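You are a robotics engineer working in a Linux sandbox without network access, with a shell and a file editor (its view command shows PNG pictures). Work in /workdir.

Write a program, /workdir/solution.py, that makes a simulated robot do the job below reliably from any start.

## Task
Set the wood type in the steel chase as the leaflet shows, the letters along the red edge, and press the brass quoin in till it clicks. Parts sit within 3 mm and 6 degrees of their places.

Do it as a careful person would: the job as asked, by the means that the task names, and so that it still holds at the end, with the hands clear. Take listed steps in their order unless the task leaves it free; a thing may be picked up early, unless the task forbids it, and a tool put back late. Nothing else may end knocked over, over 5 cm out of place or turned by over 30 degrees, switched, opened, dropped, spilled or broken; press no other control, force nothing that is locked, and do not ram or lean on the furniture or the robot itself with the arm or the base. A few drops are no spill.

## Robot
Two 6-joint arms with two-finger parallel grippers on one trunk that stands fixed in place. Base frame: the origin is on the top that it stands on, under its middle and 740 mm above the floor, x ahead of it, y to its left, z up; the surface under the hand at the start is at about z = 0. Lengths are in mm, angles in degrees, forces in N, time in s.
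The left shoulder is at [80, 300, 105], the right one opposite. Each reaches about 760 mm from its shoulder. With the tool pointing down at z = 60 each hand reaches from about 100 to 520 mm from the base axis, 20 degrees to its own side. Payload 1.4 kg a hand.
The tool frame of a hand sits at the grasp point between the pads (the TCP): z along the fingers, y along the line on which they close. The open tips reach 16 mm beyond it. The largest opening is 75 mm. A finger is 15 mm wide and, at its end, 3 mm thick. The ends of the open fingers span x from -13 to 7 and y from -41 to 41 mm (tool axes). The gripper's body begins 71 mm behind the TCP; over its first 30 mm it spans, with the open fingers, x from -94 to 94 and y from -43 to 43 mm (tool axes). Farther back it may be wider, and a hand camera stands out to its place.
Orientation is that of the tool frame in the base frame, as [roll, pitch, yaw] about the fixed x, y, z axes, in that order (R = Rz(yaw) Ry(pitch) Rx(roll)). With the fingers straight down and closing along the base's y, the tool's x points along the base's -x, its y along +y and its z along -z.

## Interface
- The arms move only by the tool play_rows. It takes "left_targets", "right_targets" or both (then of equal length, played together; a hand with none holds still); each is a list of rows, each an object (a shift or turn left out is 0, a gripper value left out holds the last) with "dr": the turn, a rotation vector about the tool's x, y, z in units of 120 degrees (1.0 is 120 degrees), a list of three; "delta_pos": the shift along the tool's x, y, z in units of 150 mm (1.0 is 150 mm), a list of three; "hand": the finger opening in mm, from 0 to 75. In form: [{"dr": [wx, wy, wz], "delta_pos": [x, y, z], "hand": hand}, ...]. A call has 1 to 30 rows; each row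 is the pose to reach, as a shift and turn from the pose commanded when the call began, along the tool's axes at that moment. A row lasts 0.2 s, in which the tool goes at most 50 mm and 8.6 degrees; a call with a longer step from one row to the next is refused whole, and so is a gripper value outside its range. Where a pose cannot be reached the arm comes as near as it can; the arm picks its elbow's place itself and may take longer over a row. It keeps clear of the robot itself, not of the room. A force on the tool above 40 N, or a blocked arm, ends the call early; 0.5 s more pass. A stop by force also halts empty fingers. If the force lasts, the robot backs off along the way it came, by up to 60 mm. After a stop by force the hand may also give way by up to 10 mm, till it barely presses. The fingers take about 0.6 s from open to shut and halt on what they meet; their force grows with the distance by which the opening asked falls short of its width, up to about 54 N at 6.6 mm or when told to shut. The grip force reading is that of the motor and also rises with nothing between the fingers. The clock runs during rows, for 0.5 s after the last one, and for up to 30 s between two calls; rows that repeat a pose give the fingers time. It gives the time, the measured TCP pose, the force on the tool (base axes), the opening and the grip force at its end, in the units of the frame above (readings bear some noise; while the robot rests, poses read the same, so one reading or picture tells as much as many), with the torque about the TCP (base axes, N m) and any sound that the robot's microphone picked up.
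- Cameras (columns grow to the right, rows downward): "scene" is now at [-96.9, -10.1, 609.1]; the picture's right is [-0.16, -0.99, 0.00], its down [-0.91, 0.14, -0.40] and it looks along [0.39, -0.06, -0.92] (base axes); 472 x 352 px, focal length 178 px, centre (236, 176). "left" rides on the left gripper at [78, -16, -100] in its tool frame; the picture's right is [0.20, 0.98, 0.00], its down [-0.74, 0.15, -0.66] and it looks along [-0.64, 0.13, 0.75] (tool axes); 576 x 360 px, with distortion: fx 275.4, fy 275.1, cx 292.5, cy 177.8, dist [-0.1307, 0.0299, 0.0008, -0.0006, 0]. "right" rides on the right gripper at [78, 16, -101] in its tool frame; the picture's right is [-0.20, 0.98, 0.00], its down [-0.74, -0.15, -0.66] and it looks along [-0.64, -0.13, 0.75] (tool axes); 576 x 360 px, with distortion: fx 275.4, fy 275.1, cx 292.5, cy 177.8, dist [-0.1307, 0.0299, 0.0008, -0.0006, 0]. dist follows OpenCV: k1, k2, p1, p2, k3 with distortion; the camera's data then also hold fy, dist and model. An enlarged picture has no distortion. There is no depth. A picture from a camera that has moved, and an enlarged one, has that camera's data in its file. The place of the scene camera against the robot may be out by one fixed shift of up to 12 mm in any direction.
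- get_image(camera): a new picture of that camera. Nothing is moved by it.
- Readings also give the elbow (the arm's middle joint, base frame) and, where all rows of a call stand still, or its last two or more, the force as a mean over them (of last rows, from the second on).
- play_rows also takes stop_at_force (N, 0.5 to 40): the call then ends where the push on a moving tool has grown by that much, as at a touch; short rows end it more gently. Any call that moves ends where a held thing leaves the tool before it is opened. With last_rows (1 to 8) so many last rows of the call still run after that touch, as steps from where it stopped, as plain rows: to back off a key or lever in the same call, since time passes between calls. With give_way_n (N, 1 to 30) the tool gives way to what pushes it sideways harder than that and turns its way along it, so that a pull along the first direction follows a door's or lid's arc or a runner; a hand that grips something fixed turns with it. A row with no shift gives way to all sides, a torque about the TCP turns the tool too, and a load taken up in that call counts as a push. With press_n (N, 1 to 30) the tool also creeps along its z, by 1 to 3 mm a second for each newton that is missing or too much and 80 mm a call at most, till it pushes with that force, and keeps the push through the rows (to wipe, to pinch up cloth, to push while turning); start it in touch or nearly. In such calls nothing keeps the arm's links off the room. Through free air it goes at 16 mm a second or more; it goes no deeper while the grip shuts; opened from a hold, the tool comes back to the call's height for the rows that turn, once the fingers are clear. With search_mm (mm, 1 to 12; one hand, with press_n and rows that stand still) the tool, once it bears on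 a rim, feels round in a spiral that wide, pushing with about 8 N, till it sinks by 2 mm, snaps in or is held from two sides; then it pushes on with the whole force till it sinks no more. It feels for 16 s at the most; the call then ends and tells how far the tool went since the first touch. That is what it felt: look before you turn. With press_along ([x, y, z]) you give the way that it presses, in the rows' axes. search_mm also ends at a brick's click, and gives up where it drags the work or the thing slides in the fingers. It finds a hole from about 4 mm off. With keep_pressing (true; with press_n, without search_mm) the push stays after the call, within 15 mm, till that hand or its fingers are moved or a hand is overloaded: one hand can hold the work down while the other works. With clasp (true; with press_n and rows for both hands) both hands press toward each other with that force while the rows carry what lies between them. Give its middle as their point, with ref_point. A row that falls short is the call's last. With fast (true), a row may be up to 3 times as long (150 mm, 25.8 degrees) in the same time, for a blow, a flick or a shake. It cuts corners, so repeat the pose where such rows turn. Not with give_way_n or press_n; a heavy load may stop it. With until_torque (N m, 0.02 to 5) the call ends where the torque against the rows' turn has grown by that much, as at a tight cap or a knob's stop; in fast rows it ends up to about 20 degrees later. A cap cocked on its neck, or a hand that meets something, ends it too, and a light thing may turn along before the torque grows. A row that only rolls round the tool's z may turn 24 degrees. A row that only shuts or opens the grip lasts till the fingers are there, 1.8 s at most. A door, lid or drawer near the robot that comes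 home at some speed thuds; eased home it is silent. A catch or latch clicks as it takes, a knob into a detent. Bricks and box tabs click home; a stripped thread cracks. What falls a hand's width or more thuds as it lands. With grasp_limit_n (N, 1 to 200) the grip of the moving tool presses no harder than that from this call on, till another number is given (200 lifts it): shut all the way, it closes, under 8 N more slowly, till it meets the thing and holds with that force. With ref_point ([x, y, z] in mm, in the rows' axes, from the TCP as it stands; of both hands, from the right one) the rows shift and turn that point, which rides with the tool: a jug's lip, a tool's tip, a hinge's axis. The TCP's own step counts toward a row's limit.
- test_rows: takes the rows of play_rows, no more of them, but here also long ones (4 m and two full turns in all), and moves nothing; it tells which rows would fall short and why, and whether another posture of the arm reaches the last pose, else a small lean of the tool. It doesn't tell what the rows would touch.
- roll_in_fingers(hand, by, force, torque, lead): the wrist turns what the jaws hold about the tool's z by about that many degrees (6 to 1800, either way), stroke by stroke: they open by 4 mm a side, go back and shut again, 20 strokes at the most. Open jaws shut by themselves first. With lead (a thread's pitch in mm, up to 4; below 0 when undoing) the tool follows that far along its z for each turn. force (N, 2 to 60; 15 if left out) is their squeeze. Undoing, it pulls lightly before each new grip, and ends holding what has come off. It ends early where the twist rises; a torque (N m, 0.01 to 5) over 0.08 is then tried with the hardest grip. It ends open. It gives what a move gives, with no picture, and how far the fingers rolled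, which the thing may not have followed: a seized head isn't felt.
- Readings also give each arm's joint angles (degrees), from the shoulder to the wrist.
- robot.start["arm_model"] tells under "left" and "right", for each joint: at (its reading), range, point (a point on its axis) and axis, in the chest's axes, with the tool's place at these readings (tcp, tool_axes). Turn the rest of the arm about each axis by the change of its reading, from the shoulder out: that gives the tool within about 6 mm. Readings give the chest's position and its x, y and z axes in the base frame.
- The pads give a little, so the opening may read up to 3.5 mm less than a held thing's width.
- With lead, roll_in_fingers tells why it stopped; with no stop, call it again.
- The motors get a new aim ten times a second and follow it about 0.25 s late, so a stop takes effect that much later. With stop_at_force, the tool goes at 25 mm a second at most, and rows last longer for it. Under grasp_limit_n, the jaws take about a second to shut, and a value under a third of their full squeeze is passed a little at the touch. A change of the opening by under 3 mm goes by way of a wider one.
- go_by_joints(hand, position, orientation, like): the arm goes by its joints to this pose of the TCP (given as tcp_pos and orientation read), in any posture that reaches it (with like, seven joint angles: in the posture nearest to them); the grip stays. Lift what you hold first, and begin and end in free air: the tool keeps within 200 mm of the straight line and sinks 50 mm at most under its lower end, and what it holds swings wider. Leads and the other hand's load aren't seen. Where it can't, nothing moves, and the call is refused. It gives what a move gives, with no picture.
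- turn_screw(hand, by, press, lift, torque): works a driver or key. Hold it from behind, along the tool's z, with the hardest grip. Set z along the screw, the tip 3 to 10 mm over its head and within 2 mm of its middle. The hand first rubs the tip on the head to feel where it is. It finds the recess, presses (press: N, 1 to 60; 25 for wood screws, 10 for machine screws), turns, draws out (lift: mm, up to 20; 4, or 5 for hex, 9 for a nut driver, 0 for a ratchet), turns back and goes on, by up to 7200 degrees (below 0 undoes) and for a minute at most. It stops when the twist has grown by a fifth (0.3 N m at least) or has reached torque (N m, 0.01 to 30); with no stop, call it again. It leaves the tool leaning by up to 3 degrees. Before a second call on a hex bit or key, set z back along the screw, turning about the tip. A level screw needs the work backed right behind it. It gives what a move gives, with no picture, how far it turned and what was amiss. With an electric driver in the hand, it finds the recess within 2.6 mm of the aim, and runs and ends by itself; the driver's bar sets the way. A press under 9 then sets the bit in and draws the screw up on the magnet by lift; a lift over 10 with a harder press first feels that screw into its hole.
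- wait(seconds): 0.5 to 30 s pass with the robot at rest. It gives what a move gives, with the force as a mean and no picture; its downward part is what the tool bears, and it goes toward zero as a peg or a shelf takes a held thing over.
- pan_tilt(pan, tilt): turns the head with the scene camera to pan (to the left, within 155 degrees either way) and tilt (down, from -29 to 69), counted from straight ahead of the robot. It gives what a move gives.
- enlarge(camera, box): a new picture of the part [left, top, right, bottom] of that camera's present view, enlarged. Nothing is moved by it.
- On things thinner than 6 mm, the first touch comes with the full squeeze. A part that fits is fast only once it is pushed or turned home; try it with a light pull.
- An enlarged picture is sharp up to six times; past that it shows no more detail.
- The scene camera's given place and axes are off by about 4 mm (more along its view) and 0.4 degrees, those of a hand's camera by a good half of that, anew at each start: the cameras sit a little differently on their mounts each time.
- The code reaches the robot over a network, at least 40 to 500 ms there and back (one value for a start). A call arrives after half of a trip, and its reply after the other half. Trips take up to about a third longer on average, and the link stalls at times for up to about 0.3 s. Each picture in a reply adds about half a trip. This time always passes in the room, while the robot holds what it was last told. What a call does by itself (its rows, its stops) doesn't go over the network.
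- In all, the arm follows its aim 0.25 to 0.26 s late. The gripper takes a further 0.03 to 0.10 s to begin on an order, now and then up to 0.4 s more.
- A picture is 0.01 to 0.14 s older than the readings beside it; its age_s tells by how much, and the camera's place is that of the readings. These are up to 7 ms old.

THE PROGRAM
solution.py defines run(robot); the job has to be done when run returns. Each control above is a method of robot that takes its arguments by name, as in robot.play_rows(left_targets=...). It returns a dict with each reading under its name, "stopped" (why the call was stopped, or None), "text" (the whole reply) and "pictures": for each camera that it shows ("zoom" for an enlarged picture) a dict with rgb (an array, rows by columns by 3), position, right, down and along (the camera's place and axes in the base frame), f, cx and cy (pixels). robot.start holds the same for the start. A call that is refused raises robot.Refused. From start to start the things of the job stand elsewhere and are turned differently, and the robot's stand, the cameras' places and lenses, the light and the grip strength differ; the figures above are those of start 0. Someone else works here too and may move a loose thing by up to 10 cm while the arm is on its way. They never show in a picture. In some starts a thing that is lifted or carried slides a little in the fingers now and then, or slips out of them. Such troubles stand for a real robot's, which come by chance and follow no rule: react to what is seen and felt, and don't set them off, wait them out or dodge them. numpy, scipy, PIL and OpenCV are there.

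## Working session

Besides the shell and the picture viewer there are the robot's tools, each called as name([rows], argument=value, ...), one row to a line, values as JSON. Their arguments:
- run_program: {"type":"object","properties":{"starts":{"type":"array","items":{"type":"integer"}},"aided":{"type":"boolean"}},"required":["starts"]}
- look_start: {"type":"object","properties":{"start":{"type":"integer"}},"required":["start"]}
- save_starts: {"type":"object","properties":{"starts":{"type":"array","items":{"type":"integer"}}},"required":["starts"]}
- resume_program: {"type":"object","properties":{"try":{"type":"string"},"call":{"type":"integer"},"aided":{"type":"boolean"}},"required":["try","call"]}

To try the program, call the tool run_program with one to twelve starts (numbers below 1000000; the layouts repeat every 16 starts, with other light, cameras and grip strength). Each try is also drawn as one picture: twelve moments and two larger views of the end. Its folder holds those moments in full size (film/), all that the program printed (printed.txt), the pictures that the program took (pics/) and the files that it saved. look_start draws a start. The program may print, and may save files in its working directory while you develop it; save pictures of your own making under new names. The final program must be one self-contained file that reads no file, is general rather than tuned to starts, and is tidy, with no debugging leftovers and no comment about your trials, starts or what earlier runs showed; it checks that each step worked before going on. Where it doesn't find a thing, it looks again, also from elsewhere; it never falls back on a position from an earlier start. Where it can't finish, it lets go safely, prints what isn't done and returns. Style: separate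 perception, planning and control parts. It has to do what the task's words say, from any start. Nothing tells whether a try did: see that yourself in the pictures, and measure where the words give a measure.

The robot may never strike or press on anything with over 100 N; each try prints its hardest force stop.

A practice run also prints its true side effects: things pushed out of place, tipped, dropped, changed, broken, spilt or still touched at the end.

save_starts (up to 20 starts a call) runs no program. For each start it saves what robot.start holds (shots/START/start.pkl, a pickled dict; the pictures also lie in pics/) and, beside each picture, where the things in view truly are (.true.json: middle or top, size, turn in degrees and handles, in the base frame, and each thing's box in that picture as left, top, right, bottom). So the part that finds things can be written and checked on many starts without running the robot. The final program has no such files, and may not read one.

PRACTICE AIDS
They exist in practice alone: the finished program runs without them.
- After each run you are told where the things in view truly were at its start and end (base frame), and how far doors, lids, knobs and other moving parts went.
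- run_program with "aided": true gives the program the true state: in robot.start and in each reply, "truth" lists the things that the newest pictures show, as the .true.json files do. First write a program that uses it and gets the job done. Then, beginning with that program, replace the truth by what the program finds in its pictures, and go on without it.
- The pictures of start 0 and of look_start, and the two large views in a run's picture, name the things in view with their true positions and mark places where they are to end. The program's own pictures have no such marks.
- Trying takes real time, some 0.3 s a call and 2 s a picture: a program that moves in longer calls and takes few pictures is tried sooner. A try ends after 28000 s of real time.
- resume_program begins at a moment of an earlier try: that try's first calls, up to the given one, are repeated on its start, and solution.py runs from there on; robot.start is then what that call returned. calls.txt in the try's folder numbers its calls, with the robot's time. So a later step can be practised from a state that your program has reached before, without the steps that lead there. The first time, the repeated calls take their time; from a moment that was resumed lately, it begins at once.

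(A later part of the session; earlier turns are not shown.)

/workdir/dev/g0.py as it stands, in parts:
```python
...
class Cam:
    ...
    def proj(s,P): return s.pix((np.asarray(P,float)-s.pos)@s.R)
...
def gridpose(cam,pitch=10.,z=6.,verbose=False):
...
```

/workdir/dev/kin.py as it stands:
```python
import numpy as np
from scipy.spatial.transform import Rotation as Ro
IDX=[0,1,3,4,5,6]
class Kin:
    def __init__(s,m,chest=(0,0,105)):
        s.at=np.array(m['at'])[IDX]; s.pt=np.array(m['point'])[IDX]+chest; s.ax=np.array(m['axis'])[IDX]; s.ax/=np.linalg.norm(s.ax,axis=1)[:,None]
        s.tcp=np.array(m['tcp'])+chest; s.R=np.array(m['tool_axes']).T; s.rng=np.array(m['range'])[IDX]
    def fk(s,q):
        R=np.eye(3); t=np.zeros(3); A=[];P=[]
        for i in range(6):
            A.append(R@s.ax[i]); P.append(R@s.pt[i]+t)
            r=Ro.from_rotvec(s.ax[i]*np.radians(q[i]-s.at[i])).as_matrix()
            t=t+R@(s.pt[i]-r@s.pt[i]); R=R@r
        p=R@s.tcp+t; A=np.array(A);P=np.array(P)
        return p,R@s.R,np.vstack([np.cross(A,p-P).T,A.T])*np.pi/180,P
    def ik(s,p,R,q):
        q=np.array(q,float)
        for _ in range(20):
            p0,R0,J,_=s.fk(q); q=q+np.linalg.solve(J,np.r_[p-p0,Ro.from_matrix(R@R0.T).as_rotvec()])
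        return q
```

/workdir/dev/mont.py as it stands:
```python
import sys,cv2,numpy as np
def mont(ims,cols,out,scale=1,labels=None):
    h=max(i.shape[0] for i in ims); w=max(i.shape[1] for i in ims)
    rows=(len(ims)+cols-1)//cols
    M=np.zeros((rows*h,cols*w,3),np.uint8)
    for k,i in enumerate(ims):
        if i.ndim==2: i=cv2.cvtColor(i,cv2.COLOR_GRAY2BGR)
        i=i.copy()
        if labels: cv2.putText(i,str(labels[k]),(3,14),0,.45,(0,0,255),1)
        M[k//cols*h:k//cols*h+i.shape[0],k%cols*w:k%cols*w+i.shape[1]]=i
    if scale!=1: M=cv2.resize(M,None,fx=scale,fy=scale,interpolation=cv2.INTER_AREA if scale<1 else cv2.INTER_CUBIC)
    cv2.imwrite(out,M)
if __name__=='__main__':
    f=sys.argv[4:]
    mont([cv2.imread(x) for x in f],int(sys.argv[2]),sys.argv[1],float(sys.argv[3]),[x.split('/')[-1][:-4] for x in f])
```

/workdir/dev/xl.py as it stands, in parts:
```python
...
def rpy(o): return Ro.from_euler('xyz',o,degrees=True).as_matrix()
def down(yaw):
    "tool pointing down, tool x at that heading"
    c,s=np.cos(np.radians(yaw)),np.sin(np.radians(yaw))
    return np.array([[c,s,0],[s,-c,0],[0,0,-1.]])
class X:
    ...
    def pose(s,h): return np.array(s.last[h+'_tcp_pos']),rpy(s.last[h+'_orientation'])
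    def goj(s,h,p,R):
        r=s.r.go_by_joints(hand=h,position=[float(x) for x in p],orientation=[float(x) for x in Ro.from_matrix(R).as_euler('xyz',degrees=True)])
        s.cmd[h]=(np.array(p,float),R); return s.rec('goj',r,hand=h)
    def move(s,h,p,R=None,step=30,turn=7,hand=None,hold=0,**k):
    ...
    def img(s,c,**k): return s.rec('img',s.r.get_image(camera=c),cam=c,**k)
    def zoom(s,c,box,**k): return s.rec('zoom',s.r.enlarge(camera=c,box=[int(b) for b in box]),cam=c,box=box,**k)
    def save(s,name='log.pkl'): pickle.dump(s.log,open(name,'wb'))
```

```bash
cd /workdir/dev; cat > t2.py <<'E'
from g0 import *
from kin import *
from xl import rpy
from mont import mont
import glob,sys
np.set_printoptions(suppress=True,precision=2,linewidth=200)
d=sorted(glob.glob('/workdir/runs/*'))[-1]
log=pickle.load(open(d+'/log.pkl','rb'))
K=Kin(log[0][2]['arm_model']['right'])
ims=[];qp=None
for tag,m,r in log[1:]:
    L=m['last']; q=np.array(L['right_joint angles'])[IDX]; p=np.array(L['right_tcp_pos']);R=rpy(L['right_orientation'])
    if tag=='zoom': ims.append(r['pictures']['zoom']['rgb'][:,:,::-1])
    elif tag=='img':
        cam=Cam(r['pictures']['right']); Rc,C,info=gridpose(cam)
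        dR=Rc@cam.R.T; dd=C+dR@(p-cam.pos)-p; dd[:2]=(dd[:2]+[5,5]+5)%10-5
        print('     TRUE-read',dd,Ro.from_matrix(dR).as_rotvec(degrees=True))
    else:
        pc,Rc=m['cmd']['right']; qc=K.ik(pc,Rc,q); qm=K.ik(p,R,q)
        print(pc,'e',p-pc,'dq',qm-qc,'qc',qc-(qp if qp is not None else 0)); qp=qc
        if tag=='goj': print('    fk err',K.fk(q)[0]-p)
mont(ims,3,'../pics/a.png',1.3)
E
python3 t2.py | tr -s ' '
```

```text
[ 230. -100. 150.] e [ 3.6 2.8 -0.5] dq [-0.41 0.86 -0.77 -0.21 -0.57 -0.31] qc [43.06 4.69 94.04 81.27 90. 43.06]
 fk err [-0.19 0.32 0.07]
[ 230. -100. 150.] e [ 1.5 1.7 -0.8] dq [-0.11 0.5 -0.33 -0.16 -0.28 -0.21] qc [ 0. -0. 0. 0. 0. 0.]
[ 230. -100. 150.] e [-1.2 -2.2 -0.4] dq [-0.27 -0.34 0.47 0.04 -0.25 0.33] qc [ 12.06 1.01 -1.1 0.1 -0. -77.94]
 fk err [-0.29 -0.25 -0.12]
[ 230. -100. 150.] e [-1.2 -1.9 -0.4] dq [-0.17 -0.35 0.48 -0.01 -0.16 0.33] qc [-0. -0. 0. 0. -0. -0.]
[ 230. -100. 150.] e [-1.6 -1.2 -0.5] dq [ 0.09 -0.45 0.62 -0.19 -0.2 -0.71] qc [-6.16 1.97 -2.21 0.24 0. 38.84]
 fk err [-0.33 0.08 -0.13]
[ 230. -100. 150.] e [-1.4 -1.2 -0.5] dq [ 0.11 -0.5 0.67 -0.27 -0.09 -0.69] qc [-0. -0. 0. 0. 0. -0.]
[ 330. -100. 200.] e [ 1.2 1.6 -0.3] dq [-0.3 0.73 -1.05 0.75 -0.65 0.51] qc [ 10.73 -13.69 18.42 -35.76 41.4 -46.25]
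 fk err [-0.03 -0.04 -0.33]
[ 330. -100. 200.] e [ 0.1 0.1 -6. ] dq [ 0.09 0.73 0.38 -0.07 0.15 -0.31] qc [-10.2 -5.35 -2.05 0.67 -5.78 79.23]
 fk err [ 0.04 0.13 -0.23]
[ 295. -140. 70.] e [-2.6 -1. -0.2] dq [ 0.21 -0.77 0.94 -0.46 0.12 0.51] qc [ -8.53 21.19 -0.6 17.15 -35.62 -86. ]
 fk err [-0.33 0.06 -0.04]
[ 315. -140. 70.] e [-1.7 -0.5 0.3] dq [ 0.15 -0.59 0.64 -0.35 0.11 0.45] qc [-2.3 3.26 -3.95 0.69 -0. -2.3 ]
[ 295. -140. 70.] e [ 3.7 -0.6 -1.7] dq [-0.41 0.95 -0.66 0.12 0.18 -0.61] qc [ 2.3 -3.26 3.95 -0.69 0. 2.3 ]
 TRUE-read [-1.49 3.76 -3.47] [-2.16 -0.25 0.41]
[ 275. -140. 70.] e [ 3.6 -0.3 -0.1] dq [-0.45 0.95 -0.98 0.52 0.09 -0.65] qc [ 2.53 -3.15 3.63 -0.48 0. 2.53]
[ 295. -140. 70.] e [-2.4 -0.6 0.2] dq [ 0.3 -0.36 0.42 0.08 0.15 0.2 ] qc [-2.53 3.15 -3.63 0.48 -0. -2.53]
 TRUE-read [-1.97 4.97 -3.08] [-2.08 -0.36 0.62]
[ 295. -120. 70.] e [ 0.5 -2. 0.4] dq [-0.23 -0.39 0.38 -0.14 0.14 -0.43] qc [ 2.67 2.86 -3.45 0.6 0. 2.67]
[ 295. -140. 70.] e [ 0.6 3. -2. ] dq [ 0.4 1.06 -0.72 0.15 0.1 0.4 ] qc [-2.67 -2.86 3.45 -0.6 -0. -2.67]
 TRUE-read [-1.85 -4.69 -4. ] [-2.22 -0.23 0.64]
[ 295. -160. 70.] e [ 1. 2.3 -1.4] dq [ 0.33 1.06 -0.79 0.28 0.2 0.43] qc [-2.9 -2.7 3.13 -0.43 -0. -2.9 ]
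[ 295. -140. 70.] e [-0.6 -3.4 -0.5] dq [-0.3 -0.45 0.68 -0.1 0.15 -0.5 ] qc [ 2.9 2.7 -3.13 0.43 0. 2.9 ]
 TRUE-read [-0.96 3.57 -3.07] [-2.11 -0.31 0.4 ]
[ 295. -140. 90.] e [-0.1 -2.2 -4.6] dq [-0.21 0.38 0.71 -0.46 0.12 -0.41] qc [ 0. -0.78 -3.7 4.48 0. 0. ]
[ 295. -140. 70.] e [2.6 0.3 3.6] dq [-0.21 -0.38 -0.45 0.12 0.09 -0.4 ] qc [ 0. 0.78 3.7 -4.48 0. 0. ]
 TRUE-read [-1.48 3.87 -3.23] [-2.13 -0.28 0.38]
[ 295. -140. 50.] e [2.2 0.3 3.7] dq [-0.11 -0.32 -0.52 0.34 0.17 -0.31] qc [-0. 1.11 3.37 -4.48 0. -0. ]
[ 295. -140. 70.] e [-1.6 -3.2 -6.1] dq [-0.15 0.68 0.79 -0.28 0.16 -0.34] qc [ 0. -1.11 -3.37 4.48 -0. 0. ]
 TRUE-read [-1.03 3.8 -3.46] [-2.07 -0.34 0.45]
[ 295. -140. 70.] e [ 2. 0.6 -1.3] dq [-0.22 0.56 -0.35 -0.21 -0. 0.48] qc [ 0.85 -1.31 1.53 -0.22 0. -9.15]
[ 295. -140. 70.] e [-1.6 0.1 0.6] dq [ 0.29 -0.38 0.31 0.07 -0. -0.61] qc [-0.85 1.31 -1.53 0.22 -0. 9.15]
 TRUE-read [-2.03 -4.98 -3.26] [-2.07 -0.33 0.74]
[ 295. -140. 70.] e [-1.6 -0.6 -0.2] dq [ 0.18 -0.41 0.53 -0.13 -0. -0.52] qc [-1. 1.14 -1.36 0.22 0. 9. ]
[ 295. -140. 70.] e [ 1.1 0.4 -1.8] dq [-0.13 0.66 -0.33 -0.05 0.02 0.57] qc [ 1. -1.14 1.36 -0.22 -0. -9. ]
 TRUE-read [-1.6 4.27 -3.39] [-2.09 -0.27 0.24]
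[ 296.5 -140. 70. ] e [ 0.1 0.1 -1.8] dq [-0.02 0.41 -0.03 -0.09 0.02 0.28] qc [-0.18 0.24 -0.29 0.04 -0. -0.18]
[ 298. -140. 70.] e [-0.8 -0.4 -1.6] dq [ 0.03 0.17 0.2 -0.09 0.02 0.23] qc [-0.18 0.24 -0.29 0.05 -0. -0.18]
[ 299.5 -140. 70. ] e [-2.2 -0.7 -1.6] dq [ 0.16 -0.09 0.52 -0.14 0.02 0.36] qc [-0.18 0.24 -0.29 0.05 -0. -0.18]
[ 301. -140. 70.] e [-2.4 -0.6 -0.9] dq [ 0.21 -0.3 0.59 -0.15 0.01 0.21] qc [-0.18 0.24 -0.29 0.05 -0. -0.18]
[ 302.5 -140. 70. ] e [-2.2 0. 0. ] dq [ 0.25 -0.49 0.56 -0.22 -0.01 0.25] qc [-0.18 0.24 -0.29 0.05 -0. -0.18]
[ 304. -140. 70.] e [-2.1 -0.6 0. ] dq [ 0.15 -0.55 0.65 -0.24 -0.01 0.15] qc [-0.17 0.24 -0.29 0.05 -0. -0.17]
[ 305.5 -140. 70. ] e [-2.3 -0.3 0.5] dq [ 0.25 -0.64 0.63 -0.22 0.05 0.25] qc [-0.17 0.24 -0.3 0.05 -0. -0.17]
[ 307. -140. 70.] e [-2.4 -0.4 0.1] dq [ 0.21 -0.71 0.8 -0.37 -0.03 0.21] qc [-0.17 0.25 -0.3 0.05 -0. -0.17]
[ 305.5 -140. 70. ] e [-0.9 -0.3 0.2] dq [ 0.05 -0.45 0.47 -0.3 -0.03 0.05] qc [ 0.17 -0.25 0.3 -0.05 0. 0.17]
[ 304. -140. 70.] e [0.3 0.4 0.4] dq [ 0.05 -0.25 0.18 -0.28 0.04 -0.05] qc [ 0.17 -0.24 0.3 -0.05 0. 0.17]
[ 302.5 -140. 70. ] e [1.3 1.1 0.3] dq [ 0.04 -0. -0.1 -0.25 0.04 -0.16] qc [ 0.17 -0.24 0.29 -0.05 0. 0.17]
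[ 301. -140. 70.] e [2.7 1.2 0.3] dq [-0.11 0.24 -0.39 -0.21 0.04 -0.31] qc [ 0.18 -0.24 0.29 -0.05 0. 0.18]
[ 299.5 -140. 70. ] e [ 2. 0.8 -0.7] dq [-0.06 0.36 -0.27 -0.17 0.06 -0.36] qc [ 0.18 -0.24 0.29 -0.05 0. 0.18]
[ 298. -140. 70.] e [ 2.3 0.2 -0.9] dq [-0.21 0.53 -0.41 0.02 0.01 -0.51] qc [ 0.18 -0.24 0.29 -0.05 0. 0.18]
[ 296.5 -140. 70. ] e [ 1.9 0.4 -1.5] dq [-0.13 0.65 -0.39 0.02 0.02 -0.43] qc [ 0.18 -0.24 0.29 -0.05 0. 0.18]
[ 295. -140. 70.] e [ 2. -0.1 -1.6] dq [-0.21 0.6 -0.31 -0.01 0.02 -0.51] qc [ 0.18 -0.24 0.29 -0.04 0. 0.18]
[ 293.5 -140. 70. ] e [ 2.2 -0.3 -1.2] dq [-0.27 0.59 -0.38 0.07 0.02 -0.57] qc [ 0.18 -0.24 0.28 -0.04 0. 0.18]
[ 292. -140. 70.] e [ 1.6 -0.8 -1.4] dq [-0.26 0.56 -0.28 0.14 0.03 -0.56] qc [ 0.18 -0.24 0.28 -0.04 0. 0.18]
[ 290.5 -140. 70. ] e [ 1.4 -0.1 -1.5] dq [-0.13 0.62 -0.32 0.13 0.03 -0.53] qc [ 0.18 -0.24 0.28 -0.04 0. 0.18]
[ 289. -140. 70.] e [ 1.7 -0.2 -0.8] dq [-0.19 0.49 -0.35 0.14 0.02 -0.59] qc [ 0.19 -0.24 0.28 -0.04 0. 0.19]
[ 287.5 -140. 70. ] e [ 2.2 -0.4 -0.8] dq [-0.28 0.54 -0.41 0.15 0.02 -0.68] qc [ 0.19 -0.24 0.28 -0.04 0. 0.19]
[ 286. -140. 70.] e [ 2.3 -0.4 -0.9] dq [-0.29 0.69 -0.54 0.27 0.03 -0.69] qc [ 0.19 -0.24 0.27 -0.04 0. 0.19]
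[ 284.5 -140. 70. ] e [ 2.2 -0.1 -0.9] dq [-0.24 0.72 -0.56 0.27 0.03 -0.64] qc [ 0.19 -0.24 0.27 -0.04 0. 0.19]
[ 283. -140. 70.] e [ 1.9 -0.4 -0.9] dq [-0.29 0.7 -0.55 0.34 -0.04 -0.59] qc [ 0.19 -0.24 0.27 -0.04 0. 0.19]
[ 284.5 -140. 70. ] e [ 0.4 -0.6 -1. ] dq [-0.13 0.44 -0.23 0.28 -0.04 -0.43] qc [-0.19 0.24 -0.27 0.04 -0. -0.19]
[ 286. -140. 70.] e [-0.5 -0.9 -1. ] dq [-0.07 0.27 -0.03 0.25 -0.04 -0.27] qc [-0.19 0.24 -0.27 0.04 -0. -0.19]
[ 287.5 -140. 70. ] e [-1.8 -1.3 -0.9] dq [ 0.04 0.01 0.26 0.23 -0.04 -0.16] qc [-0.19 0.24 -0.27 0.04 -0. -0.19]
[ 289. -140. 70.] e [-3.1 -1.6 -0.9] dq [ 0.15 -0.23 0.53 0.19 -0.04 0.05] qc [-0.19 0.24 -0.28 0.04 -0. -0.19]
[ 290.5 -140. 70. ] e [-3.2 -1.4 -0.3] dq [ 0.21 -0.43 0.61 0.1 0.02 0.21] qc [-0.19 0.24 -0.28 0.04 -0. -0.19]
[ 292. -140. 70.] e [-3.3 -2.3 -0.6] dq [ 0.09 -0.56 0.83 0.01 0.02 0.09] qc [-0.18 0.24 -0.28 0.04 -0. -0.18]
[ 293.5 -140. 70. ] e [-3.1 -0.8 -0.2] dq [ 0.27 -0.47 0.61 -0.01 0.01 0.27] qc [-0.18 0.24 -0.28 0.04 -0. -0.18]
[ 295. -140. 70.] e [-2.9 -1.1 0. ] dq [ 0.2 -0.49 0.59 0.04 0.01 0.2 ] qc [-0.18 0.24 -0.28 0.04 -0. -0.18]
[ 295. -138.5 70. ] e [-2.4 -1.5 -0.1] dq [ 0.09 -0.6 0.73 -0.13 -0. -0.01] qc [ 0.21 0.21 -0.25 0.04 0. 0.21]
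[ 295. -137. 70.] e [-1.7 -1.9 -0.1] dq [-0.04 -0.56 0.68 -0.13 -0. -0.24] qc [ 0.21 0.21 -0.25 0.04 0. 0.21]
[ 295. -135.5 70. ] e [-1.3 -2.1 0.1] dq [-0.1 -0.54 0.62 -0.08 -0. -0.4 ] qc [ 0.21 0.21 -0.25 0.04 0. 0.21]
[ 295. -134. 70.] e [-1. -2.6 0. ] dq [-0.21 -0.56 0.67 -0.11 -0. -0.51] qc [ 0.2 0.21 -0.25 0.04 0. 0.2 ]
[ 295. -132.5 70. ] e [-1.1 -2.5 -0.3] dq [-0.17 -0.56 0.74 -0.18 -0. -0.57] qc [ 0.2 0.21 -0.25 0.04 0. 0.2 ]
[ 295. -131. 70.] e [-0.4 -2.1 0.3] dq [-0.2 -0.55 0.58 -0.16 -0.01 -0.6 ] qc [ 0.2 0.21 -0.26 0.04 0. 0.2 ]
[ 295. -129.5 70. ] e [ 0.2 -1.8 0.4] dq [-0.27 -0.48 0.46 -0.18 -0.08 -0.67] qc [ 0.2 0.21 -0.26 0.04 0. 0.2 ]
[ 295. -128. 70.] e [-0.2 -2.3 0.4] dq [-0.26 -0.67 0.69 -0.29 -0.01 -0.56] qc [ 0.2 0.21 -0.26 0.05 0. 0.2 ]
[ 295. -129.5 70. ] e [-0.1 -0.8 0.4] dq [-0.07 -0.44 0.41 -0.25 -0.01 -0.37] qc [-0.2 -0.21 0.26 -0.05 -0. -0.2 ]
[ 295. -131. 70.] e [0.1 0.4 0.4] dq [ 0.06 -0.24 0.16 -0.2 -0.02 -0.24] qc [-0.2 -0.21 0.26 -0.04 -0. -0.2 ]
[ 295. -132.5 70. ] e [0.7 1.4 0.7] dq [ 0.11 -0.01 -0.19 -0.09 -0.02 -0.09] qc [-0.2 -0.21 0.26 -0.04 -0. -0.2 ]
[ 295. -134. 70.] e [0.9 2.3 0.7] dq [ 0.2 0.17 -0.4 -0.05 -0.02 0.1 ] qc [-0.2 -0.21 0.25 -0.04 -0. -0.2 ]
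[ 295. -135.5 70. ] e [ 0.4 2.2 -0.6] dq [ 0.25 0.4 -0.34 -0.06 0. 0.25] qc [-0.2 -0.21 0.25 -0.04 -0. -0.2 ]
[ 295. -137. 70.] e [ 1. 2.8 -0.7] dq [ 0.26 0.59 -0.54 -0.05 0. 0.26] qc [-0.21 -0.21 0.25 -0.04 -0. -0.21]
[ 295. -138.5 70. ] e [ 0.5 2.7 -1. ] dq [ 0.32 0.63 -0.51 0.01 0.01 0.32] qc [-0.21 -0.21 0.25 -0.04 -0. -0.21]
[ 295. -140. 70.] e [-0.3 2.1 -1.2] dq [ 0.34 0.56 -0.35 0.07 0.02 0.34] qc [-0.21 -0.21 0.25 -0.04 -0. -0.21]
[ 295. -141.5 70. ] e [-0.4 2.1 -1.6] dq [ 0.32 0.63 -0.34 0.06 -0.05 0.32] qc [-0.21 -0.21 0.25 -0.04 -0. -0.21]
[ 295. -143. 70.] e [ 0.5 2. -0.7] dq [ 0.23 0.65 -0.57 0.2 0.02 0.23] qc [-0.21 -0.21 0.24 -0.04 -0. -0.21]
[ 295. -144.5 70. ] e [ 0.3 2. -0.9] dq [ 0.26 0.62 -0.49 0.15 0.02 0.26] qc [-0.21 -0.21 0.24 -0.04 -0. -0.21]
[ 295. -146. 70.] e [ 0.3 1.8 -1.4] dq [ 0.24 0.75 -0.5 0.17 0.03 0.24] qc [-0.21 -0.21 0.24 -0.03 -0. -0.21]
[ 295. -147.5 70. ] e [ 0.1 1.7 -1.1] dq [ 0.25 0.69 -0.49 0.23 0.04 0.25] qc [-0.21 -0.2 0.24 -0.03 -0. -0.21]
[ 295. -149. 70.] e [-0.1 2.2 -1.2] dq [ 0.35 0.73 -0.51 0.21 0.04 0.35] qc [-0.22 -0.2 0.24 -0.03 -0. -0.22]
[ 295. -150.5 70. ] e [ 0.3 1.9 -1.2] dq [ 0.26 0.75 -0.54 0.21 0.04 0.26] qc [-0.22 -0.2 0.23 -0.03 -0. -0.22]
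[ 295. -152. 70.] e [-0.2 1.4 -1.2] dq [ 0.22 0.67 -0.44 0.27 -0.02 0.22] qc [-0.22 -0.2 0.23 -0.03 -0. -0.22]
[ 295. -150.5 70. ] e [-0.3 -0.1 -1.3] dq [ 0.01 0.46 -0.17 0.21 -0.02 0.01] qc [ 0.22 0.2 -0.23 0.03 0. 0.22]
[ 295. -149. 70.] e [-0.6 -0.6 -1.5] dq [-0.02 0.34 0.01 0.15 -0.02 -0.12] qc [ 0.22 0.2 -0.23 0.03 0. 0.22]
[ 295. -147.5 70. ] e [-1.1 -1.6 -1.3] dq [-0.09 0.1 0.25 0.16 -0.02 -0.29] qc [ 0.22 0.2 -0.24 0.03 0. 0.22]
[ 295. -146. 70.] e [-1.3 -2.7 -1.3] dq [-0.22 -0.1 0.47 0.12 -0.02 -0.52] qc [ 0.21 0.2 -0.24 0.03 0. 0.21]
[ 295. -144.5 70. ] e [-2.1 -2.9 -1.3] dq [-0.14 -0.27 0.67 0.1 -0.03 -0.54] qc [ 0.21 0.21 -0.24 0.03 0. 0.21]
[ 295. -143. 70.] e [-1.9 -2.9 -0.4] dq [-0.14 -0.47 0.68 0.07 0.02 -0.44] qc [ 0.21 0.21 -0.24 0.04 0. 0.21]
[ 295. -141.5 70. ] e [-1.6 -3.4 -0.1] dq [-0.25 -0.63 0.78 -0.01 0.01 -0.55] qc [ 0.21 0.21 -0.24 0.04 0. 0.21]
[ 295. -140. 70.] e [-1.8 -3. -0.1] dq [-0.17 -0.61 0.76 -0.01 0.01 -0.47] qc [ 0.21 0.21 -0.25 0.04 0. 0.21]
[ 295. -140. 71.5] e [-1.5 -2.4 -1.2] dq [-0.13 -0.55 0.93 -0.38 -0. -0.43] qc [ 0. -0.07 -0.27 0.34 -0. 0. ]
[ 295. -140. 73.] e [-0.8 -2.3 -1.5] dq [-0.2 -0.42 0.84 -0.42 -0. -0.5 ] qc [ 0. -0.07 -0.27 0.34 0. 0. ]
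[ 295. -140. 74.5] e [-0.7 -1.6 -1.6] dq [-0.12 -0.43 0.86 -0.57 -0.01 -0.42] qc [-0. -0.07 -0.27 0.34 -0. -0. ]
[ 295. -140. 76.] e [-0.8 -1.8 -1.6] dq [-0.13 -0.35 0.78 -0.43 -0. -0.43] qc [ 0. -0.06 -0.27 0.34 0. 0. ]
[ 295. -140. 77.5] e [-0.5 -1.5 -1.4] dq [-0.12 -0.27 0.64 -0.37 -0. -0.42] qc [ 0. -0.06 -0.27 0.34 0. -0. ]
[ 295. -140. 79.] e [-0.6 -1.8 -2.1] dq [-0.15 -0.17 0.7 -0.39 0.01 -0.44] qc [-0. -0.06 -0.28 0.34 0. -0. ]
[ 295. -140. 80.5] e [-0.4 -1.5 -2.2] dq [-0.13 -0.1 0.64 -0.4 0.01 -0.43] qc [ 0. -0.06 -0.28 0.34 0. 0. ]
[ 295. -140. 82.] e [ 0. -1.2 -2. ] dq [-0.13 0. 0.48 -0.34 0.01 -0.43] qc [ 0. -0.06 -0.28 0.34 0. 0. ]
[ 295. -140. 80.5] e [ 0.3 -1. -0.6] dq [-0.16 -0.09 0.25 -0.15 -0. -0.36] qc [-0. 0.06 0.28 -0.34 0. -0. ]
[ 295. -140. 79.] e [ 0.4 -0.9 0.8] dq [-0.16 -0.12 -0.05 0.16 -0. -0.36] qc [ 0. 0.06 0.28 -0.34 0. 0. ]
[ 295. -140. 77.5] e [ 0.8 -0.5 2.4] dq [-0.14 -0.2 -0.33 0.4 -0.01 -0.44] qc [-0. 0.06 0.28 -0.34 -0. -0. ]
[ 295. -140. 76.] e [1.1 0. 2.7] dq [-0.13 -0.35 -0.27 0.19 -0.03 -0.33] qc [ 0. 0.06 0.27 -0.34 0. 0. ]
[ 295. -140. 74.5] e [1.4 0.4 3.7] dq [-0.08 -0.35 -0.49 0.35 0.03 -0.28] qc [-0. 0.06 0.27 -0.34 -0. -0. ]
[ 295. -140. 73.] e [ 1.7 -0.5 3.5] dq [-0.24 -0.43 -0.36 0.29 0.03 -0.44] qc [ 0. 0.07 0.27 -0.34 0. 0. ]
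[ 295. -140. 71.5] e [1.8 0.6 4.1] dq [-0.09 -0.43 -0.51 0.3 0.02 -0.39] qc [-0. 0.07 0.27 -0.34 -0. 0. ]
[ 295. -140. 70.] e [1.5 0. 4. ] dq [-0.15 -0.55 -0.35 0.26 0.02 -0.35] qc [-0. 0.07 0.27 -0.34 0. -0. ]
[ 295. -140. 68.5] e [1.6 0.3 3.4] dq [-0.12 -0.47 -0.31 0.13 0.02 -0.32] qc [ 0. 0.07 0.26 -0.34 -0. 0. ]
[ 295. -140. 67.] e [1.3 0.5 4. ] dq [-0.05 -0.53 -0.37 0.26 0.02 -0.35] qc [ 0. 0.07 0.26 -0.34 0. 0. ]
[ 295. -140. 65.5] e [1.2 0.6 4.5] dq [-0.02 -0.57 -0.45 0.37 0.02 -0.32] qc [ 0. 0.08 0.26 -0.34 0. 0. ]
[ 295. -140. 64.] e [1.8 0.1 4.2] dq [-0.17 -0.52 -0.44 0.31 0.02 -0.37] qc [-0. 0.08 0.26 -0.34 -0. -0. ]
[ 295. -140. 62.5] e [2. 0.4 4.8] dq [-0.2 -0.54 -0.57 0.4 -0.05 -0.39] qc [ 0. 0.08 0.26 -0.34 0. 0. ]
[ 295. -140. 61.] e [1.1 0.1 4.4] dq [-0.09 -0.65 -0.33 0.34 0.02 -0.29] qc [-0. 0.08 0.25 -0.34 0. -0. ]
[ 295. -140. 59.5] e [1.6 0.4 4.3] dq [-0.11 -0.53 -0.45 0.34 0.02 -0.31] qc [ 0. 0.08 0.25 -0.34 0. 0. ]
[ 295. -140. 58.] e [0.4 0.2 3.7] dq [ 0.02 -0.6 -0.2 0.31 0.03 -0.27] qc [ 0. 0.09 0.25 -0.34 0. 0. ]
[ 295. -140. 59.5] e [0.4 0. 2.3] dq [-0.04 -0.49 -0.01 0.08 -0.03 -0.34] qc [-0. -0.09 -0.25 0.34 -0. -0. ]
[ 295. -140. 61.] e [ 0.3 -0.1 0.8] dq [-0.04 -0.43 0.27 -0.26 -0.03 -0.34] qc [ 0. -0.08 -0.25 0.34 0. -0. ]
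[ 295. -140. 62.5] e [-0.7 -1.2 -0.3] dq [-0.06 -0.43 0.56 -0.27 -0.01 -0.36] qc [-0. -0.08 -0.25 0.34 0. 0. ]
[ 295. -140. 64.] e [-1.4 -1.8 -1.7] dq [-0.05 -0.29 0.76 -0.33 0.01 -0.35] qc [ 0. -0.08 -0.26 0.34 0. 0. ]
[ 295. -140. 65.5] e [-0.9 -1.2 -2.3] dq [-0.02 -0.1 0.67 -0.43 0.01 -0.32] qc [-0. -0.08 -0.26 0.34 0. -0. ]
[ 295. -140. 67.] e [-1.1 -2.1 -2.3] dq [-0.12 -0.13 0.73 -0.32 0.02 -0.42] qc [ 0. -0.08 -0.26 0.34 0. 0. ]
[ 295. -140. 68.5] e [-1.1 -1.5 -2.7] dq [-0.04 -0.03 0.7 -0.39 0.02 -0.34] qc [-0. -0.07 -0.26 0.34 -0. -0. ]
[ 295. -140. 70.] e [-1. -1.4 -2.7] dq [-0.03 -0. 0.67 -0.38 0.02 -0.33] qc [-0. -0.07 -0.26 0.34 0. -0. ]
[ 295. -140. 70.] e [-1. -1.3 -2.6] dq [-0.02 0.01 0.63 -0.36 0.02 -0.32] qc [0. 0. 0. 0. 0. 0.]
[ 295. -140. 70.] e [-0.8 -1.1 -2.4] dq [-0.02 0.06 0.53 -0.3 0.02 -0.32] qc [0. 0. 0. 0. 0. 0.]
```

View /workdir/pics/a.png

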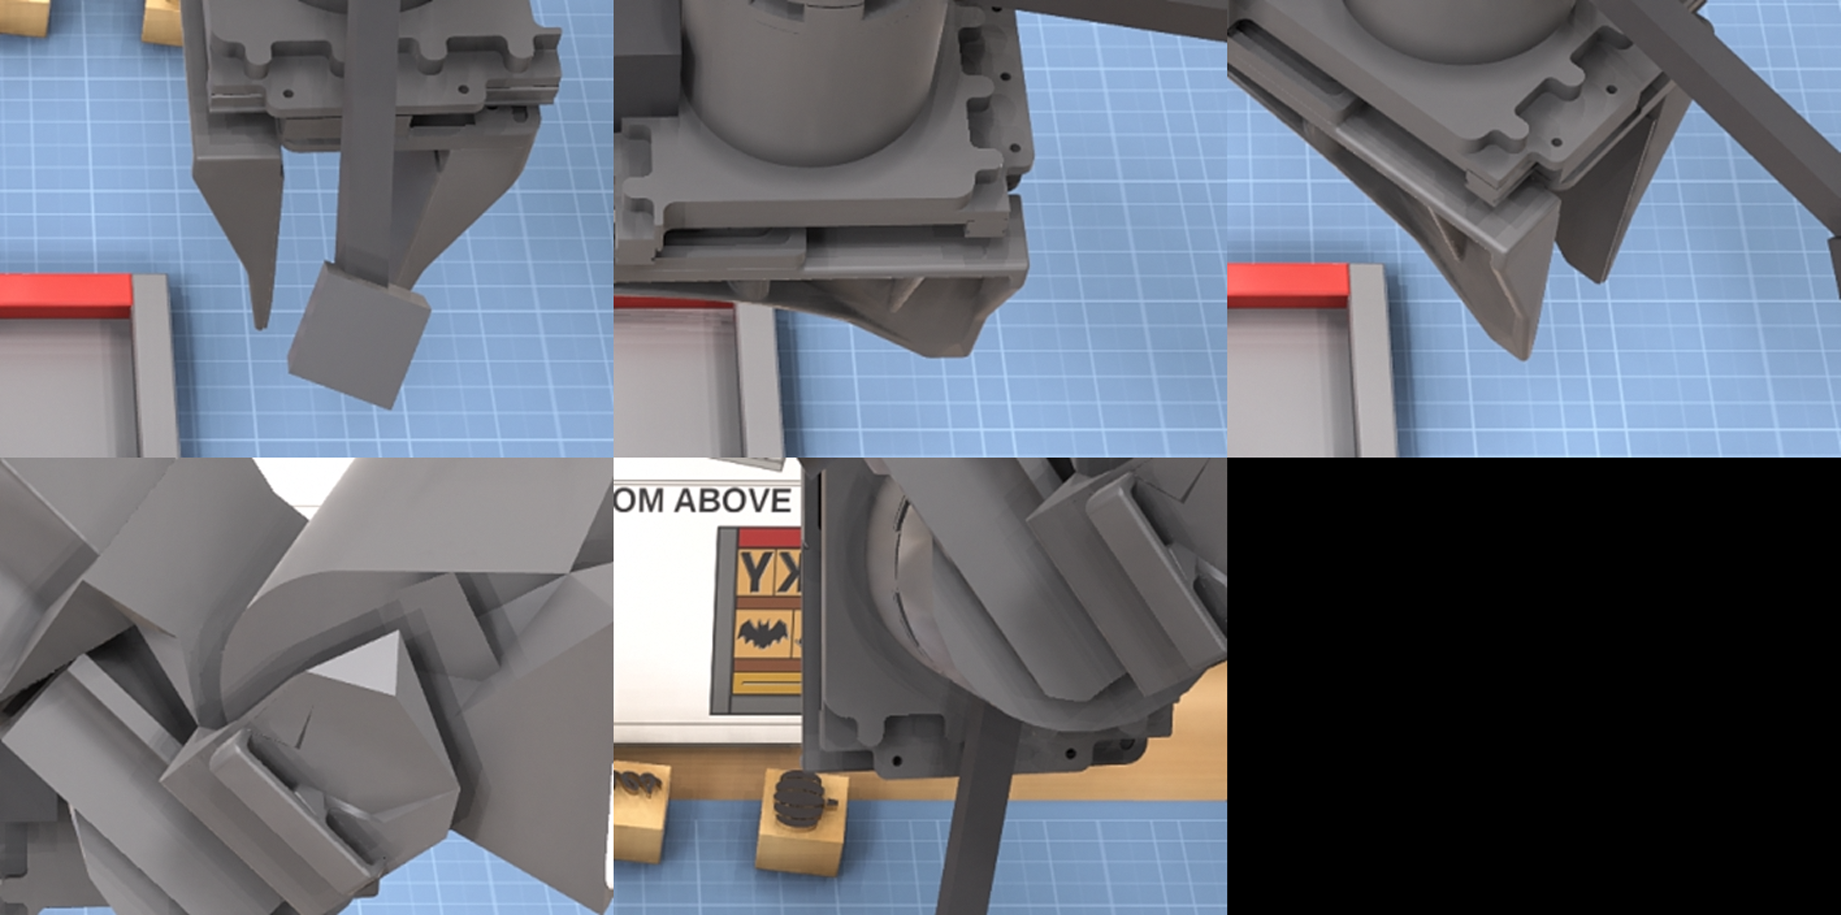

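```bash
cd /workdir
cat > solution.py <<'E'
import sys,os,time
sys.path.insert(0,'/workdir/dev')
from xl import *
from g0 import Cam
from kin import *
def run(robot):
    x=X(robot); t0=time.time()
    sc=Cam(robot.start['pictures']['scene'])
    T=robot.start['truth']; T=T['things'] if isinstance(T,dict) else T
    y0=[t for t in T if 'board' in t['name']][0]['centre'][1]
    rng=np.random.default_rng(int(abs(y0)))
    for h,sg in (('right',-1),('left',1)):
        K=Kin(robot.start['arm_model'][h])
        x.goj(h,[380,sg*296,130],down(180)); n=0
        while n<16:
            p=np.array([rng.uniform(150,420),rng.uniform(y0-350,y0+350),rng.uniform(65,90)]); b=np.degrees(np.arctan2(p[1]-sg*300,p[0]-60))
            R=Ro.from_rotvec([*rng.normal(0,6,2),0],degrees=True).as_matrix()@down(180+b+rng.uniform(-110,110))
            c=p-R[:,0]*15
            if p[1]*sg<-120 or not 200<c[0]<430: continue
            q=K.ik(p,R,[b*-sg,20,80,80,90,0])
            if np.linalg.norm(K.fk(q)[0]-p)>.1 or (q<K.rng[:,0]+4).any() or (q>K.rng[:,1]-4).any() or not 30<q[2]<140: continue
            q0=K.ik(*x.cmd[h],np.array(x.last[h+'_joint angles'])[IDX])
            k=int(max(abs(q-q0).max(),np.linalg.norm(p-x.cmd[h][0])/4)/60)+1
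            pa,Ra=x.cmd[h]
            for i in range(1,k+1):
                x.move(h,pa+(p-pa)*i/k,K.fk(q0+(q-q0)*i/k)[1],step=45,turn=8.4)
            x.img(h,what='cal'); n+=1
        x.goj(h,[380,sg*296,130],down(180))
    if y0==-5:
        h='right'
        for yaw in (180,-90):
            R=Ro.from_euler('z',0,degrees=True).as_matrix()@Ro.from_euler('y',-25,degrees=True).as_matrix()@Ro.from_euler('x',80,degrees=True).as_matrix()@down(yaw)
            try:
                x.goj(h,[200,0,200],R); x.move(h,[200,0,200],hand=28); u,v=sc.proj(x.pose(h)[0]-R[:,2]*25); x.zoom('scene',[u-39,v-29,u+39,v+29],what='finger')
            except robot.Refused as e: print(e)
    x.save(); print(time.time()-t0)
E
```

```text
(no output)
```

run_program(starts=[3,4,6], aided=true)

```text
start 3: the program ran to its end; ended at 121 s after 94 calls; force stops 0; side effects: none; picture: runs/006_start3/film.png
truly, at the start (base frame, mm): letter y block middle [292.0, -177.0, 18.0], turned -9.0 degrees; letter k block middle [211.0, 257.0, 18.0], turned 167.0 degrees; letter o block middle [382.0, -312.0, 18.0], turned -150.0 degrees; letter o block middle [367.0, 46.0, 18.0], turned 156.0 degrees; letter p block middle [296.0, 404.0, 15.0], turned 152.0 degrees; letter s block middle [386.0, -193.0, 18.0], turned -127.0 degrees; bat block middle [442.0, -229.0, 18.0], turned -83.0 degrees; word block middle [252.0, 172.0, 18.0], turned 63.0 degrees; pumpkin block middle [147.0, -1.0, 15.0], turned -41.0 degrees; spacing strip middle [403.0, 197.0, 15.0], turned 2.0 degrees; spacing strip middle [142.0, -193.0, 12.0], turned -67.0 degrees; spring quoin middle [234.0, 330.0, 16.0], turned 16.0 degrees; type project board middle [315.0, -5.0, 3.0], turned -90.0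 degrees; steel chase middle [265.0, -5.0, 12.0], turned -90.0 degrees; type leaflet middle [582.0, 1.0, 133.0], turned -89.0 degrees
truly, at the end (base frame, mm): letter y block middle [292.0, -177.0, 18.0], turned -9.0 degrees; letter k block middle [211.0, 257.0, 18.0], turned 167.0 degrees; letter o block middle [367.0, 46.0, 18.0], turned 156.0 degrees; letter p block middle [296.0, 404.0, 15.0], turned 152.0 degrees; letter s block middle [386.0, -193.0, 18.0], turned -127.0 degrees; bat block middle [442.0, -229.0, 18.0], turned -83.0 degrees; word block middle [252.0, 172.0, 18.0], turned 63.0 degrees; pumpkin block middle [147.0, -1.0, 15.0], turned -41.0 degrees; spacing strip middle [403.0, 197.0, 15.0], turned 2.0 degrees; spacing strip middle [142.0, -193.0, 12.0], turned -67.0 degrees; spring quoin middle [234.0, 330.0, 16.0], turned 16.0 degrees; steel chase middle [265.0, -5.0, 12.0], turned -90.0 degrees; type project board middle [315.0, -5.0, 3.0], turned -90.0 degrees; type leaflet middle [582.0, 1.0, 133.0], turned -89.0 degrees
104.53595757484436

start 4: the program ran to its end; ended at 117 s after 89 calls; force stops 0; side effects: none; picture: runs/006_start4/film.png
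truly, at the start (base frame, mm): letter y block middle [169.0, 238.0, 18.0], turned 28.0 degrees; letter k block middle [451.0, -35.0, 18.0], turned 105.0 degrees; letter o block middle [152.0, 106.0, 15.0], turned 80.0 degrees; letter p block middle [348.0, 303.0, 18.0], turned -113.0 degrees; letter s block middle [432.0, 96.0, 18.0], turned 1.0 degrees; bat block middle [318.0, -166.0, 18.0], turned -4.0 degrees; word block middle [419.0, 330.0, 18.0], turned -133.0 degrees; pumpkin block middle [171.0, -229.0, 18.0], turned 14.0 degrees; spacing strip middle [308.0, 493.0, 15.0], turned -110.0 degrees; spacing strip middle [366.0, 113.0, 15.0], turned -114.0 degrees; spring quoin middle [364.0, 452.0, 16.0], turned 94.0 degrees; type project board middle [315.0, 95.0, 3.0], turned -90.0 degrees; steel chase middle [265.0, 95.0, 12.0], turned -90.0 degrees; type leaflet middle [590.0, 86.0, 133.0], turned -92.0 degrees
truly, at the end (base frame, mm): letter y block middle [169.0, 238.0, 18.0], turned 28.0 degrees; letter k block middle [451.0, -35.0, 18.0], turned 105.0 degrees; letter o block middle [152.0, 106.0, 15.0], turned 80.0 degrees; letter p block middle [348.0, 303.0, 18.0], turned -113.0 degrees; letter s block middle [432.0, 96.0, 18.0], turned 1.0 degrees; bat block middle [318.0, -166.0, 18.0], turned -4.0 degrees; word block middle [419.0, 330.0, 18.0], turned -133.0 degrees; pumpkin block middle [171.0, -229.0, 18.0], turned 14.0 degrees; spacing strip middle [366.0, 113.0, 15.0], turned -114.0 degrees; spring quoin middle [364.0, 452.0, 16.0], turned 94.0 degrees; type project board middle [315.0, 95.0, 3.0], turned -90.0 degrees; steel chase middle [265.0, 95.0, 12.0], turned -90.0 degrees; type leaflet middle [590.0, 86.0, 133.0], turned -92.0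 degrees
103.06894493103027

start 6: the program ran to its end; ended at 127 s after 97 calls; force stops 0; side effects: none; picture: runs/006_start6/film.png
truly, at the start (base frame, mm): letter k block middle [188.0, 2.0, 18.0], turned 90.0 degrees; letter o block middle [449.0, -88.0, 18.0], turned -151.0 degrees; letter p block middle [398.0, -215.0, 18.0], turned 9.0 degrees; letter s block middle [317.0, -423.0, 18.0], turned -96.0 degrees; bat block middle [402.0, -375.0, 18.0], turned 41.0 degrees; word block middle [307.0, 306.0, 16.0], turned 44.0 degrees; pumpkin block middle [157.0, -297.0, 16.0], turned -146.0 degrees; spacing strip middle [190.0, 154.0, 15.0], turned 179.0 degrees; spacing strip middle [376.0, -276.0, 15.0], turned -172.0 degrees; spring quoin middle [183.0, 234.0, 16.0], turned -15.0 degrees; type project board middle [315.0, -105.0, 3.0], turned -90.0 degrees; steel chase middle [265.0, -105.0, 12.0], turned -90.0 degrees; type leaflet middle [588.0, -92.0, 133.0], turned -88.0 degrees
truly, at the end (base frame, mm): letter k block middle [188.0, 2.0, 18.0], turned 90.0 degrees; letter o block middle [449.0, -88.0, 18.0], turned -151.0 degrees; letter p block middle [398.0, -215.0, 18.0], turned 9.0 degrees; letter s block middle [317.0, -423.0, 18.0], turned -96.0 degrees; bat block middle [402.0, -375.0, 18.0], turned 41.0 degrees; word block middle [307.0, 306.0, 16.0], turned 44.0 degrees; pumpkin block middle [157.0, -297.0, 16.0], turned -146.0 degrees; spacing strip middle [190.0, 154.0, 15.0], turned 179.0 degrees; spacing strip middle [376.0, -276.0, 15.0], turned -172.0 degrees; spring quoin middle [183.0, 234.0, 16.0], turned -15.0 degrees; type project board middle [315.0, -105.0, 3.0], turned -90.0 degrees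; steel chase middle [265.0, -105.0, 12.0], turned -90.0 degrees; type leaflet middle [588.0, -92.0, 133.0], turned -88.0 degrees
112.33831024169922
```

```bash
cd /workdir; ls runs
```

```text
002_start1
003_start0
004_start2
005_start2
006_start3
006_start4
006_start6
```

```bash
cd /workdir/dev; cat > t3.py <<'E'
from g0 import *
from kin import *
from xl import rpy
from mont import mont
import glob,sys
np.set_printoptions(suppress=True,precision=2,linewidth=200)
D={}
ims=[]
for d in sorted(glob.glob('/workdir/runs/006*')):
    log=pickle.load(open(d+'/log.pkl','rb'))
    for tag,m,r in log[1:]:
        if tag=='zoom': ims.append(r['pictures']['zoom']['rgb'][:,:,::-1])
        if tag!='img': continue
        h=m['cam'];L=m['last']; q=np.array(L[h+'_joint angles'])[IDX]; p=np.array(L[h+'_tcp_pos']);R=rpy(L[h+'_orientation'])
        cam=Cam(r['pictures'][h]); Rc,C,info=gridpose(cam)
        dR=Rc@cam.R.T; dd=C+dR@(p-cam.pos)-p; dd[:2]=(dd[:2]+[5,5]+5)%10-5
        K=Kin(log[0][2]['arm_model'][h]); qc=K.ik(*m['cmd'][h],q); qm=K.ik(p,R,q)
        D.setdefault((d[-1],h),[]).append(dict(q=qm,qc=qc,p=p,R=R,cam=cam,Rc=Rc,C=C,K=K,info=info,dd=dd,w=Ro.from_matrix(dR).as_rotvec(degrees=True)))
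        if d[-1]=='3': print(h[0],np.round(p),np.round(qm),dd,Ro.from_matrix(dR).as_rotvec(degrees=True),round(info['inl'],2))
pickle.dump(D,open('cal.pkl','wb'))
for k,v in D.items(): print(k,'rot',np.mean([x['w'] for x in v],0),np.std([x['w'] for x in v],0),'dz',np.mean([x['dd'][2] for x in v]).round(1),'dq',np.abs([x['q']-x['qc'] for x in v]).mean(0),np.mean([x['q']-x['qc'] for x in v],0),min(x['info']['inl'] for x in v).round(2))
mont(ims,2,'../pics/a.png',1.8)
E
python3 t3.py | tr -s ' '
```

```text
r [ 260. -325. 66.] [-22. -2. 123. 65. 82. 42.] [-0.16 3.06 2.61] [0.72 0.4 1.01] 0.98
r [ 331. -312. 79.] [-14. 1. 115. 64. 86. 84.] [-1.05 2.64 2.14] [0.73 0.48 0.68] 0.99
r [ 338. -352. 78.] [-16. 5. 109. 59. 90. 34.] [-2.37 3.69 2.26] [0.71 0.91 0.97] 0.98
r [ 366. -136. 70.] [ 35. 31. 79. 79. 91. -58.] [ 3.09 -1.81 1.79] [-0.45 0.66 0.53] 0.97
r [ 215. -131. 85.] [ 39. -2. 116. 67. 90. 49.] [-0.06 -3.15 2. ] [-0.55 0.92 0.68] 0.97
r [335. -33. 73.] [ 46. 39. 64. 82. 85. -40.] [ 4.31 -3.21 1.18] [-0.9 0.4 0.6] 0.95
r [320. -90. 82.] [ 46. 20. 91. 70. 92. -57.] [ 2.01 -1.67 1.07] [-1.01 0.7 0.72] 0.98
r [ 367. -247. 83.] [14. 22. 89. 73. 96. -8.] [0.14 0.64 2.81] [0.13 0.97 0.96] 0.98
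r [ 373. -247. 73.] [ 19. 12. 103. 62. 95. -63.] [ 0.76 -1.63 1.5 ] [-0.47 1.05 0.58] 0.98
r [191. 13. 76.] [ 56. 10. 107. 54. 82. 75.] [ 1.58 4.88 -0.13] [-1.01 0.41 0.74] 0.95
r [ 380. -158. 77.] [15. 21. 92. 66. 84. 59.] [-1.88 0.24 2.32] [-0. 0.87 0.93] 0.99
r [ 383. -119. 82.] [ 36. 26. 83. 68. 95. -45.] [ 1.14 -3.12 0.95] [-0.9 1.05 0.57] 0.98
r [ 209. -210. 67.] [ 35. -23. 135. 65. 79. -80.] [ 1.7 -2.17 0.92] [-0.84 0.33 0.9 ] 0.95
r [ 241. -101. 75.] [ 53. -1. 117. 63. 84. -91.] [ 2.97 -2.73 0.85] [-0.96 0.24 0.59] 0.96
r [283. 62. 86.] [59. 45. 51. 81. 93. 2.] [2.76 4.75 0.05] [-1.38 0.69 0.69] 0.97
r [ 317. -178. 77.] [ 35. 9. 107. 72. 91. -97.] [2.36 1. 1.17] [-0.42 0.45 0.9 ] 0.98
l [351. 313. 71.] [ 8. 5. 112. 63. 93. -88.] [3.02 3.64 2.62] [ 1.91 1.21 -1.95] 0.97
l [226. -10. 90.] [ 63. 29. 75. 81. 81. -54.] [1.7 4.3 7.93] [ 3.83 0.6 -1.46] 0.51
l [257. 192. 70.] [ 40. -7. 124. 64. 90. -76.] [-3.75 -4.52 1.59] [ 2.83 -0.17 -2.14] 0.89
l [355. 221. 79.] [ 17. 22. 90. 74. 87. -27.] [1.34 4.5 2.48] [ 1.82 0.4 -2.38] 0.97
l [305. 209. 72.] [ 19. 9. 107. 64. 88. -2.] [-1.08 -3.87 1.37] [ 1.97 0.54 -1.91] 0.97
l [220. 54. 69.] [ 54. 7. 109. 55. 88. 13.] [ 3.31 -0.36 -1.82] [ 2.74 -0.84 -1.64] 0.95
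l [365. 109. 80.] [ 37. 29. 78. 74. 92. -37.] [ 3.49 -4.87 2.04] [ 2.34 -0.03 -2.14] 0.98
l [310. 57. 65.] [42. 22. 91. 61. 85. 2.] [ 2.01 -1.01 -1.39] [ 2.8 -0.39 -1.73] 0.98
l [245. 13. 73.] [ 51. -1. 120. 40. 93. 81.] [ 0.5 -4.38 -5.77] [ 2.95 -1. -1.28] 0.95
l [326. 217. 88.] [ 20. 13. 99. 70. 90. -14.] [-0.02 4.39 2.4 ] [ 1.87 0.45 -2.17] 0.97
l [302. 189. 81.] [ 18. 15. 100. 73. 85. 25.] [-1.23 2.74 1.12] [ 1.8 0.11 -2.38] 0.96
l [306. 304. 69.] [ 12. -5. 123. 57. 95. -59.] [1.09 4.14 2.75] [ 1.98 1.11 -1.96] 0.98
l [339. 224. 64.] [ 18. 13. 104. 63. 86. -40.] [ 1.86 -2.74 2.04] [ 2.15 0.45 -1.9 ] 0.96
l [193. 10. 68.] [57. 21. 94. 72. 88. 65.] [1.87 4.32 1.7 ] [ 3.34 -1.09 -1.66] 0.57
l [261. 191. 74.] [ 39. 1. 116. 73. 90. -90.] [-1.91 3.37 1.74] [ 2.23 -0.35 -2.4 ] 0.97
l [350. -87. 76.] [ 45. 42. 60. 73. 83. 101.] [ 0.38 3.26 -5.07] [ 2.74 -0.87 -1.74] 0.97
('3', 'right') rot [-0.41 0.66 0.75] [0.66 0.27 0.16] dz 1.5 dq [0.28 0.7 0.64 0.37 0.35 0.49] [ 0. -0.09 0.14 -0.05 -0.06 0.13] 0.95
('3', 'left') rot [ 2.46 0.01 -1.93] [0.58 0.7 0.32] dz 1.0 dq [0.3 0.57 0.55 0.45 0.34 0.49] [ 0.01 -0.01 0.02 0.04 -0.04 -0.05] 0.51
('4', 'right') rot [ 1.71 1.34 -2.22] [0.94 0.93 0.41] dz -0.4 dq [0.33 0.68 0.74 0.4 0.41 0.53] [ 0. -0.1 0.12 -0.07 0.11 0.03] 0.48
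('4', 'left') rot [1.03 1.71 1.14] [1.49 0.87 0.15] dz -2.9 dq [0.35 0.63 0.65 0.4 0.32 0.47] [-0.11 -0.17 0.26 -0.16 -0.08 0.01] 0.56
('6', 'right') rot [-0.56 2.16 -2.71] [1.59 0.45 0.21] dz -2.4 dq [0.82 0.7 0.78 0.44 0.28 0.34] [ 0.78 0.28 -0.32 0.06 -0.04 -0.08] 0.94
('6', 'left') rot [-0.35 3.16 -0.84] [1.46 0.49 0.35] dz -3.2 dq [0.39 0.78 0.71 0.33 0.41 0.5 ] [-0.08 0.18 0.04 -0.2 0.08 0.15] 0.61
```

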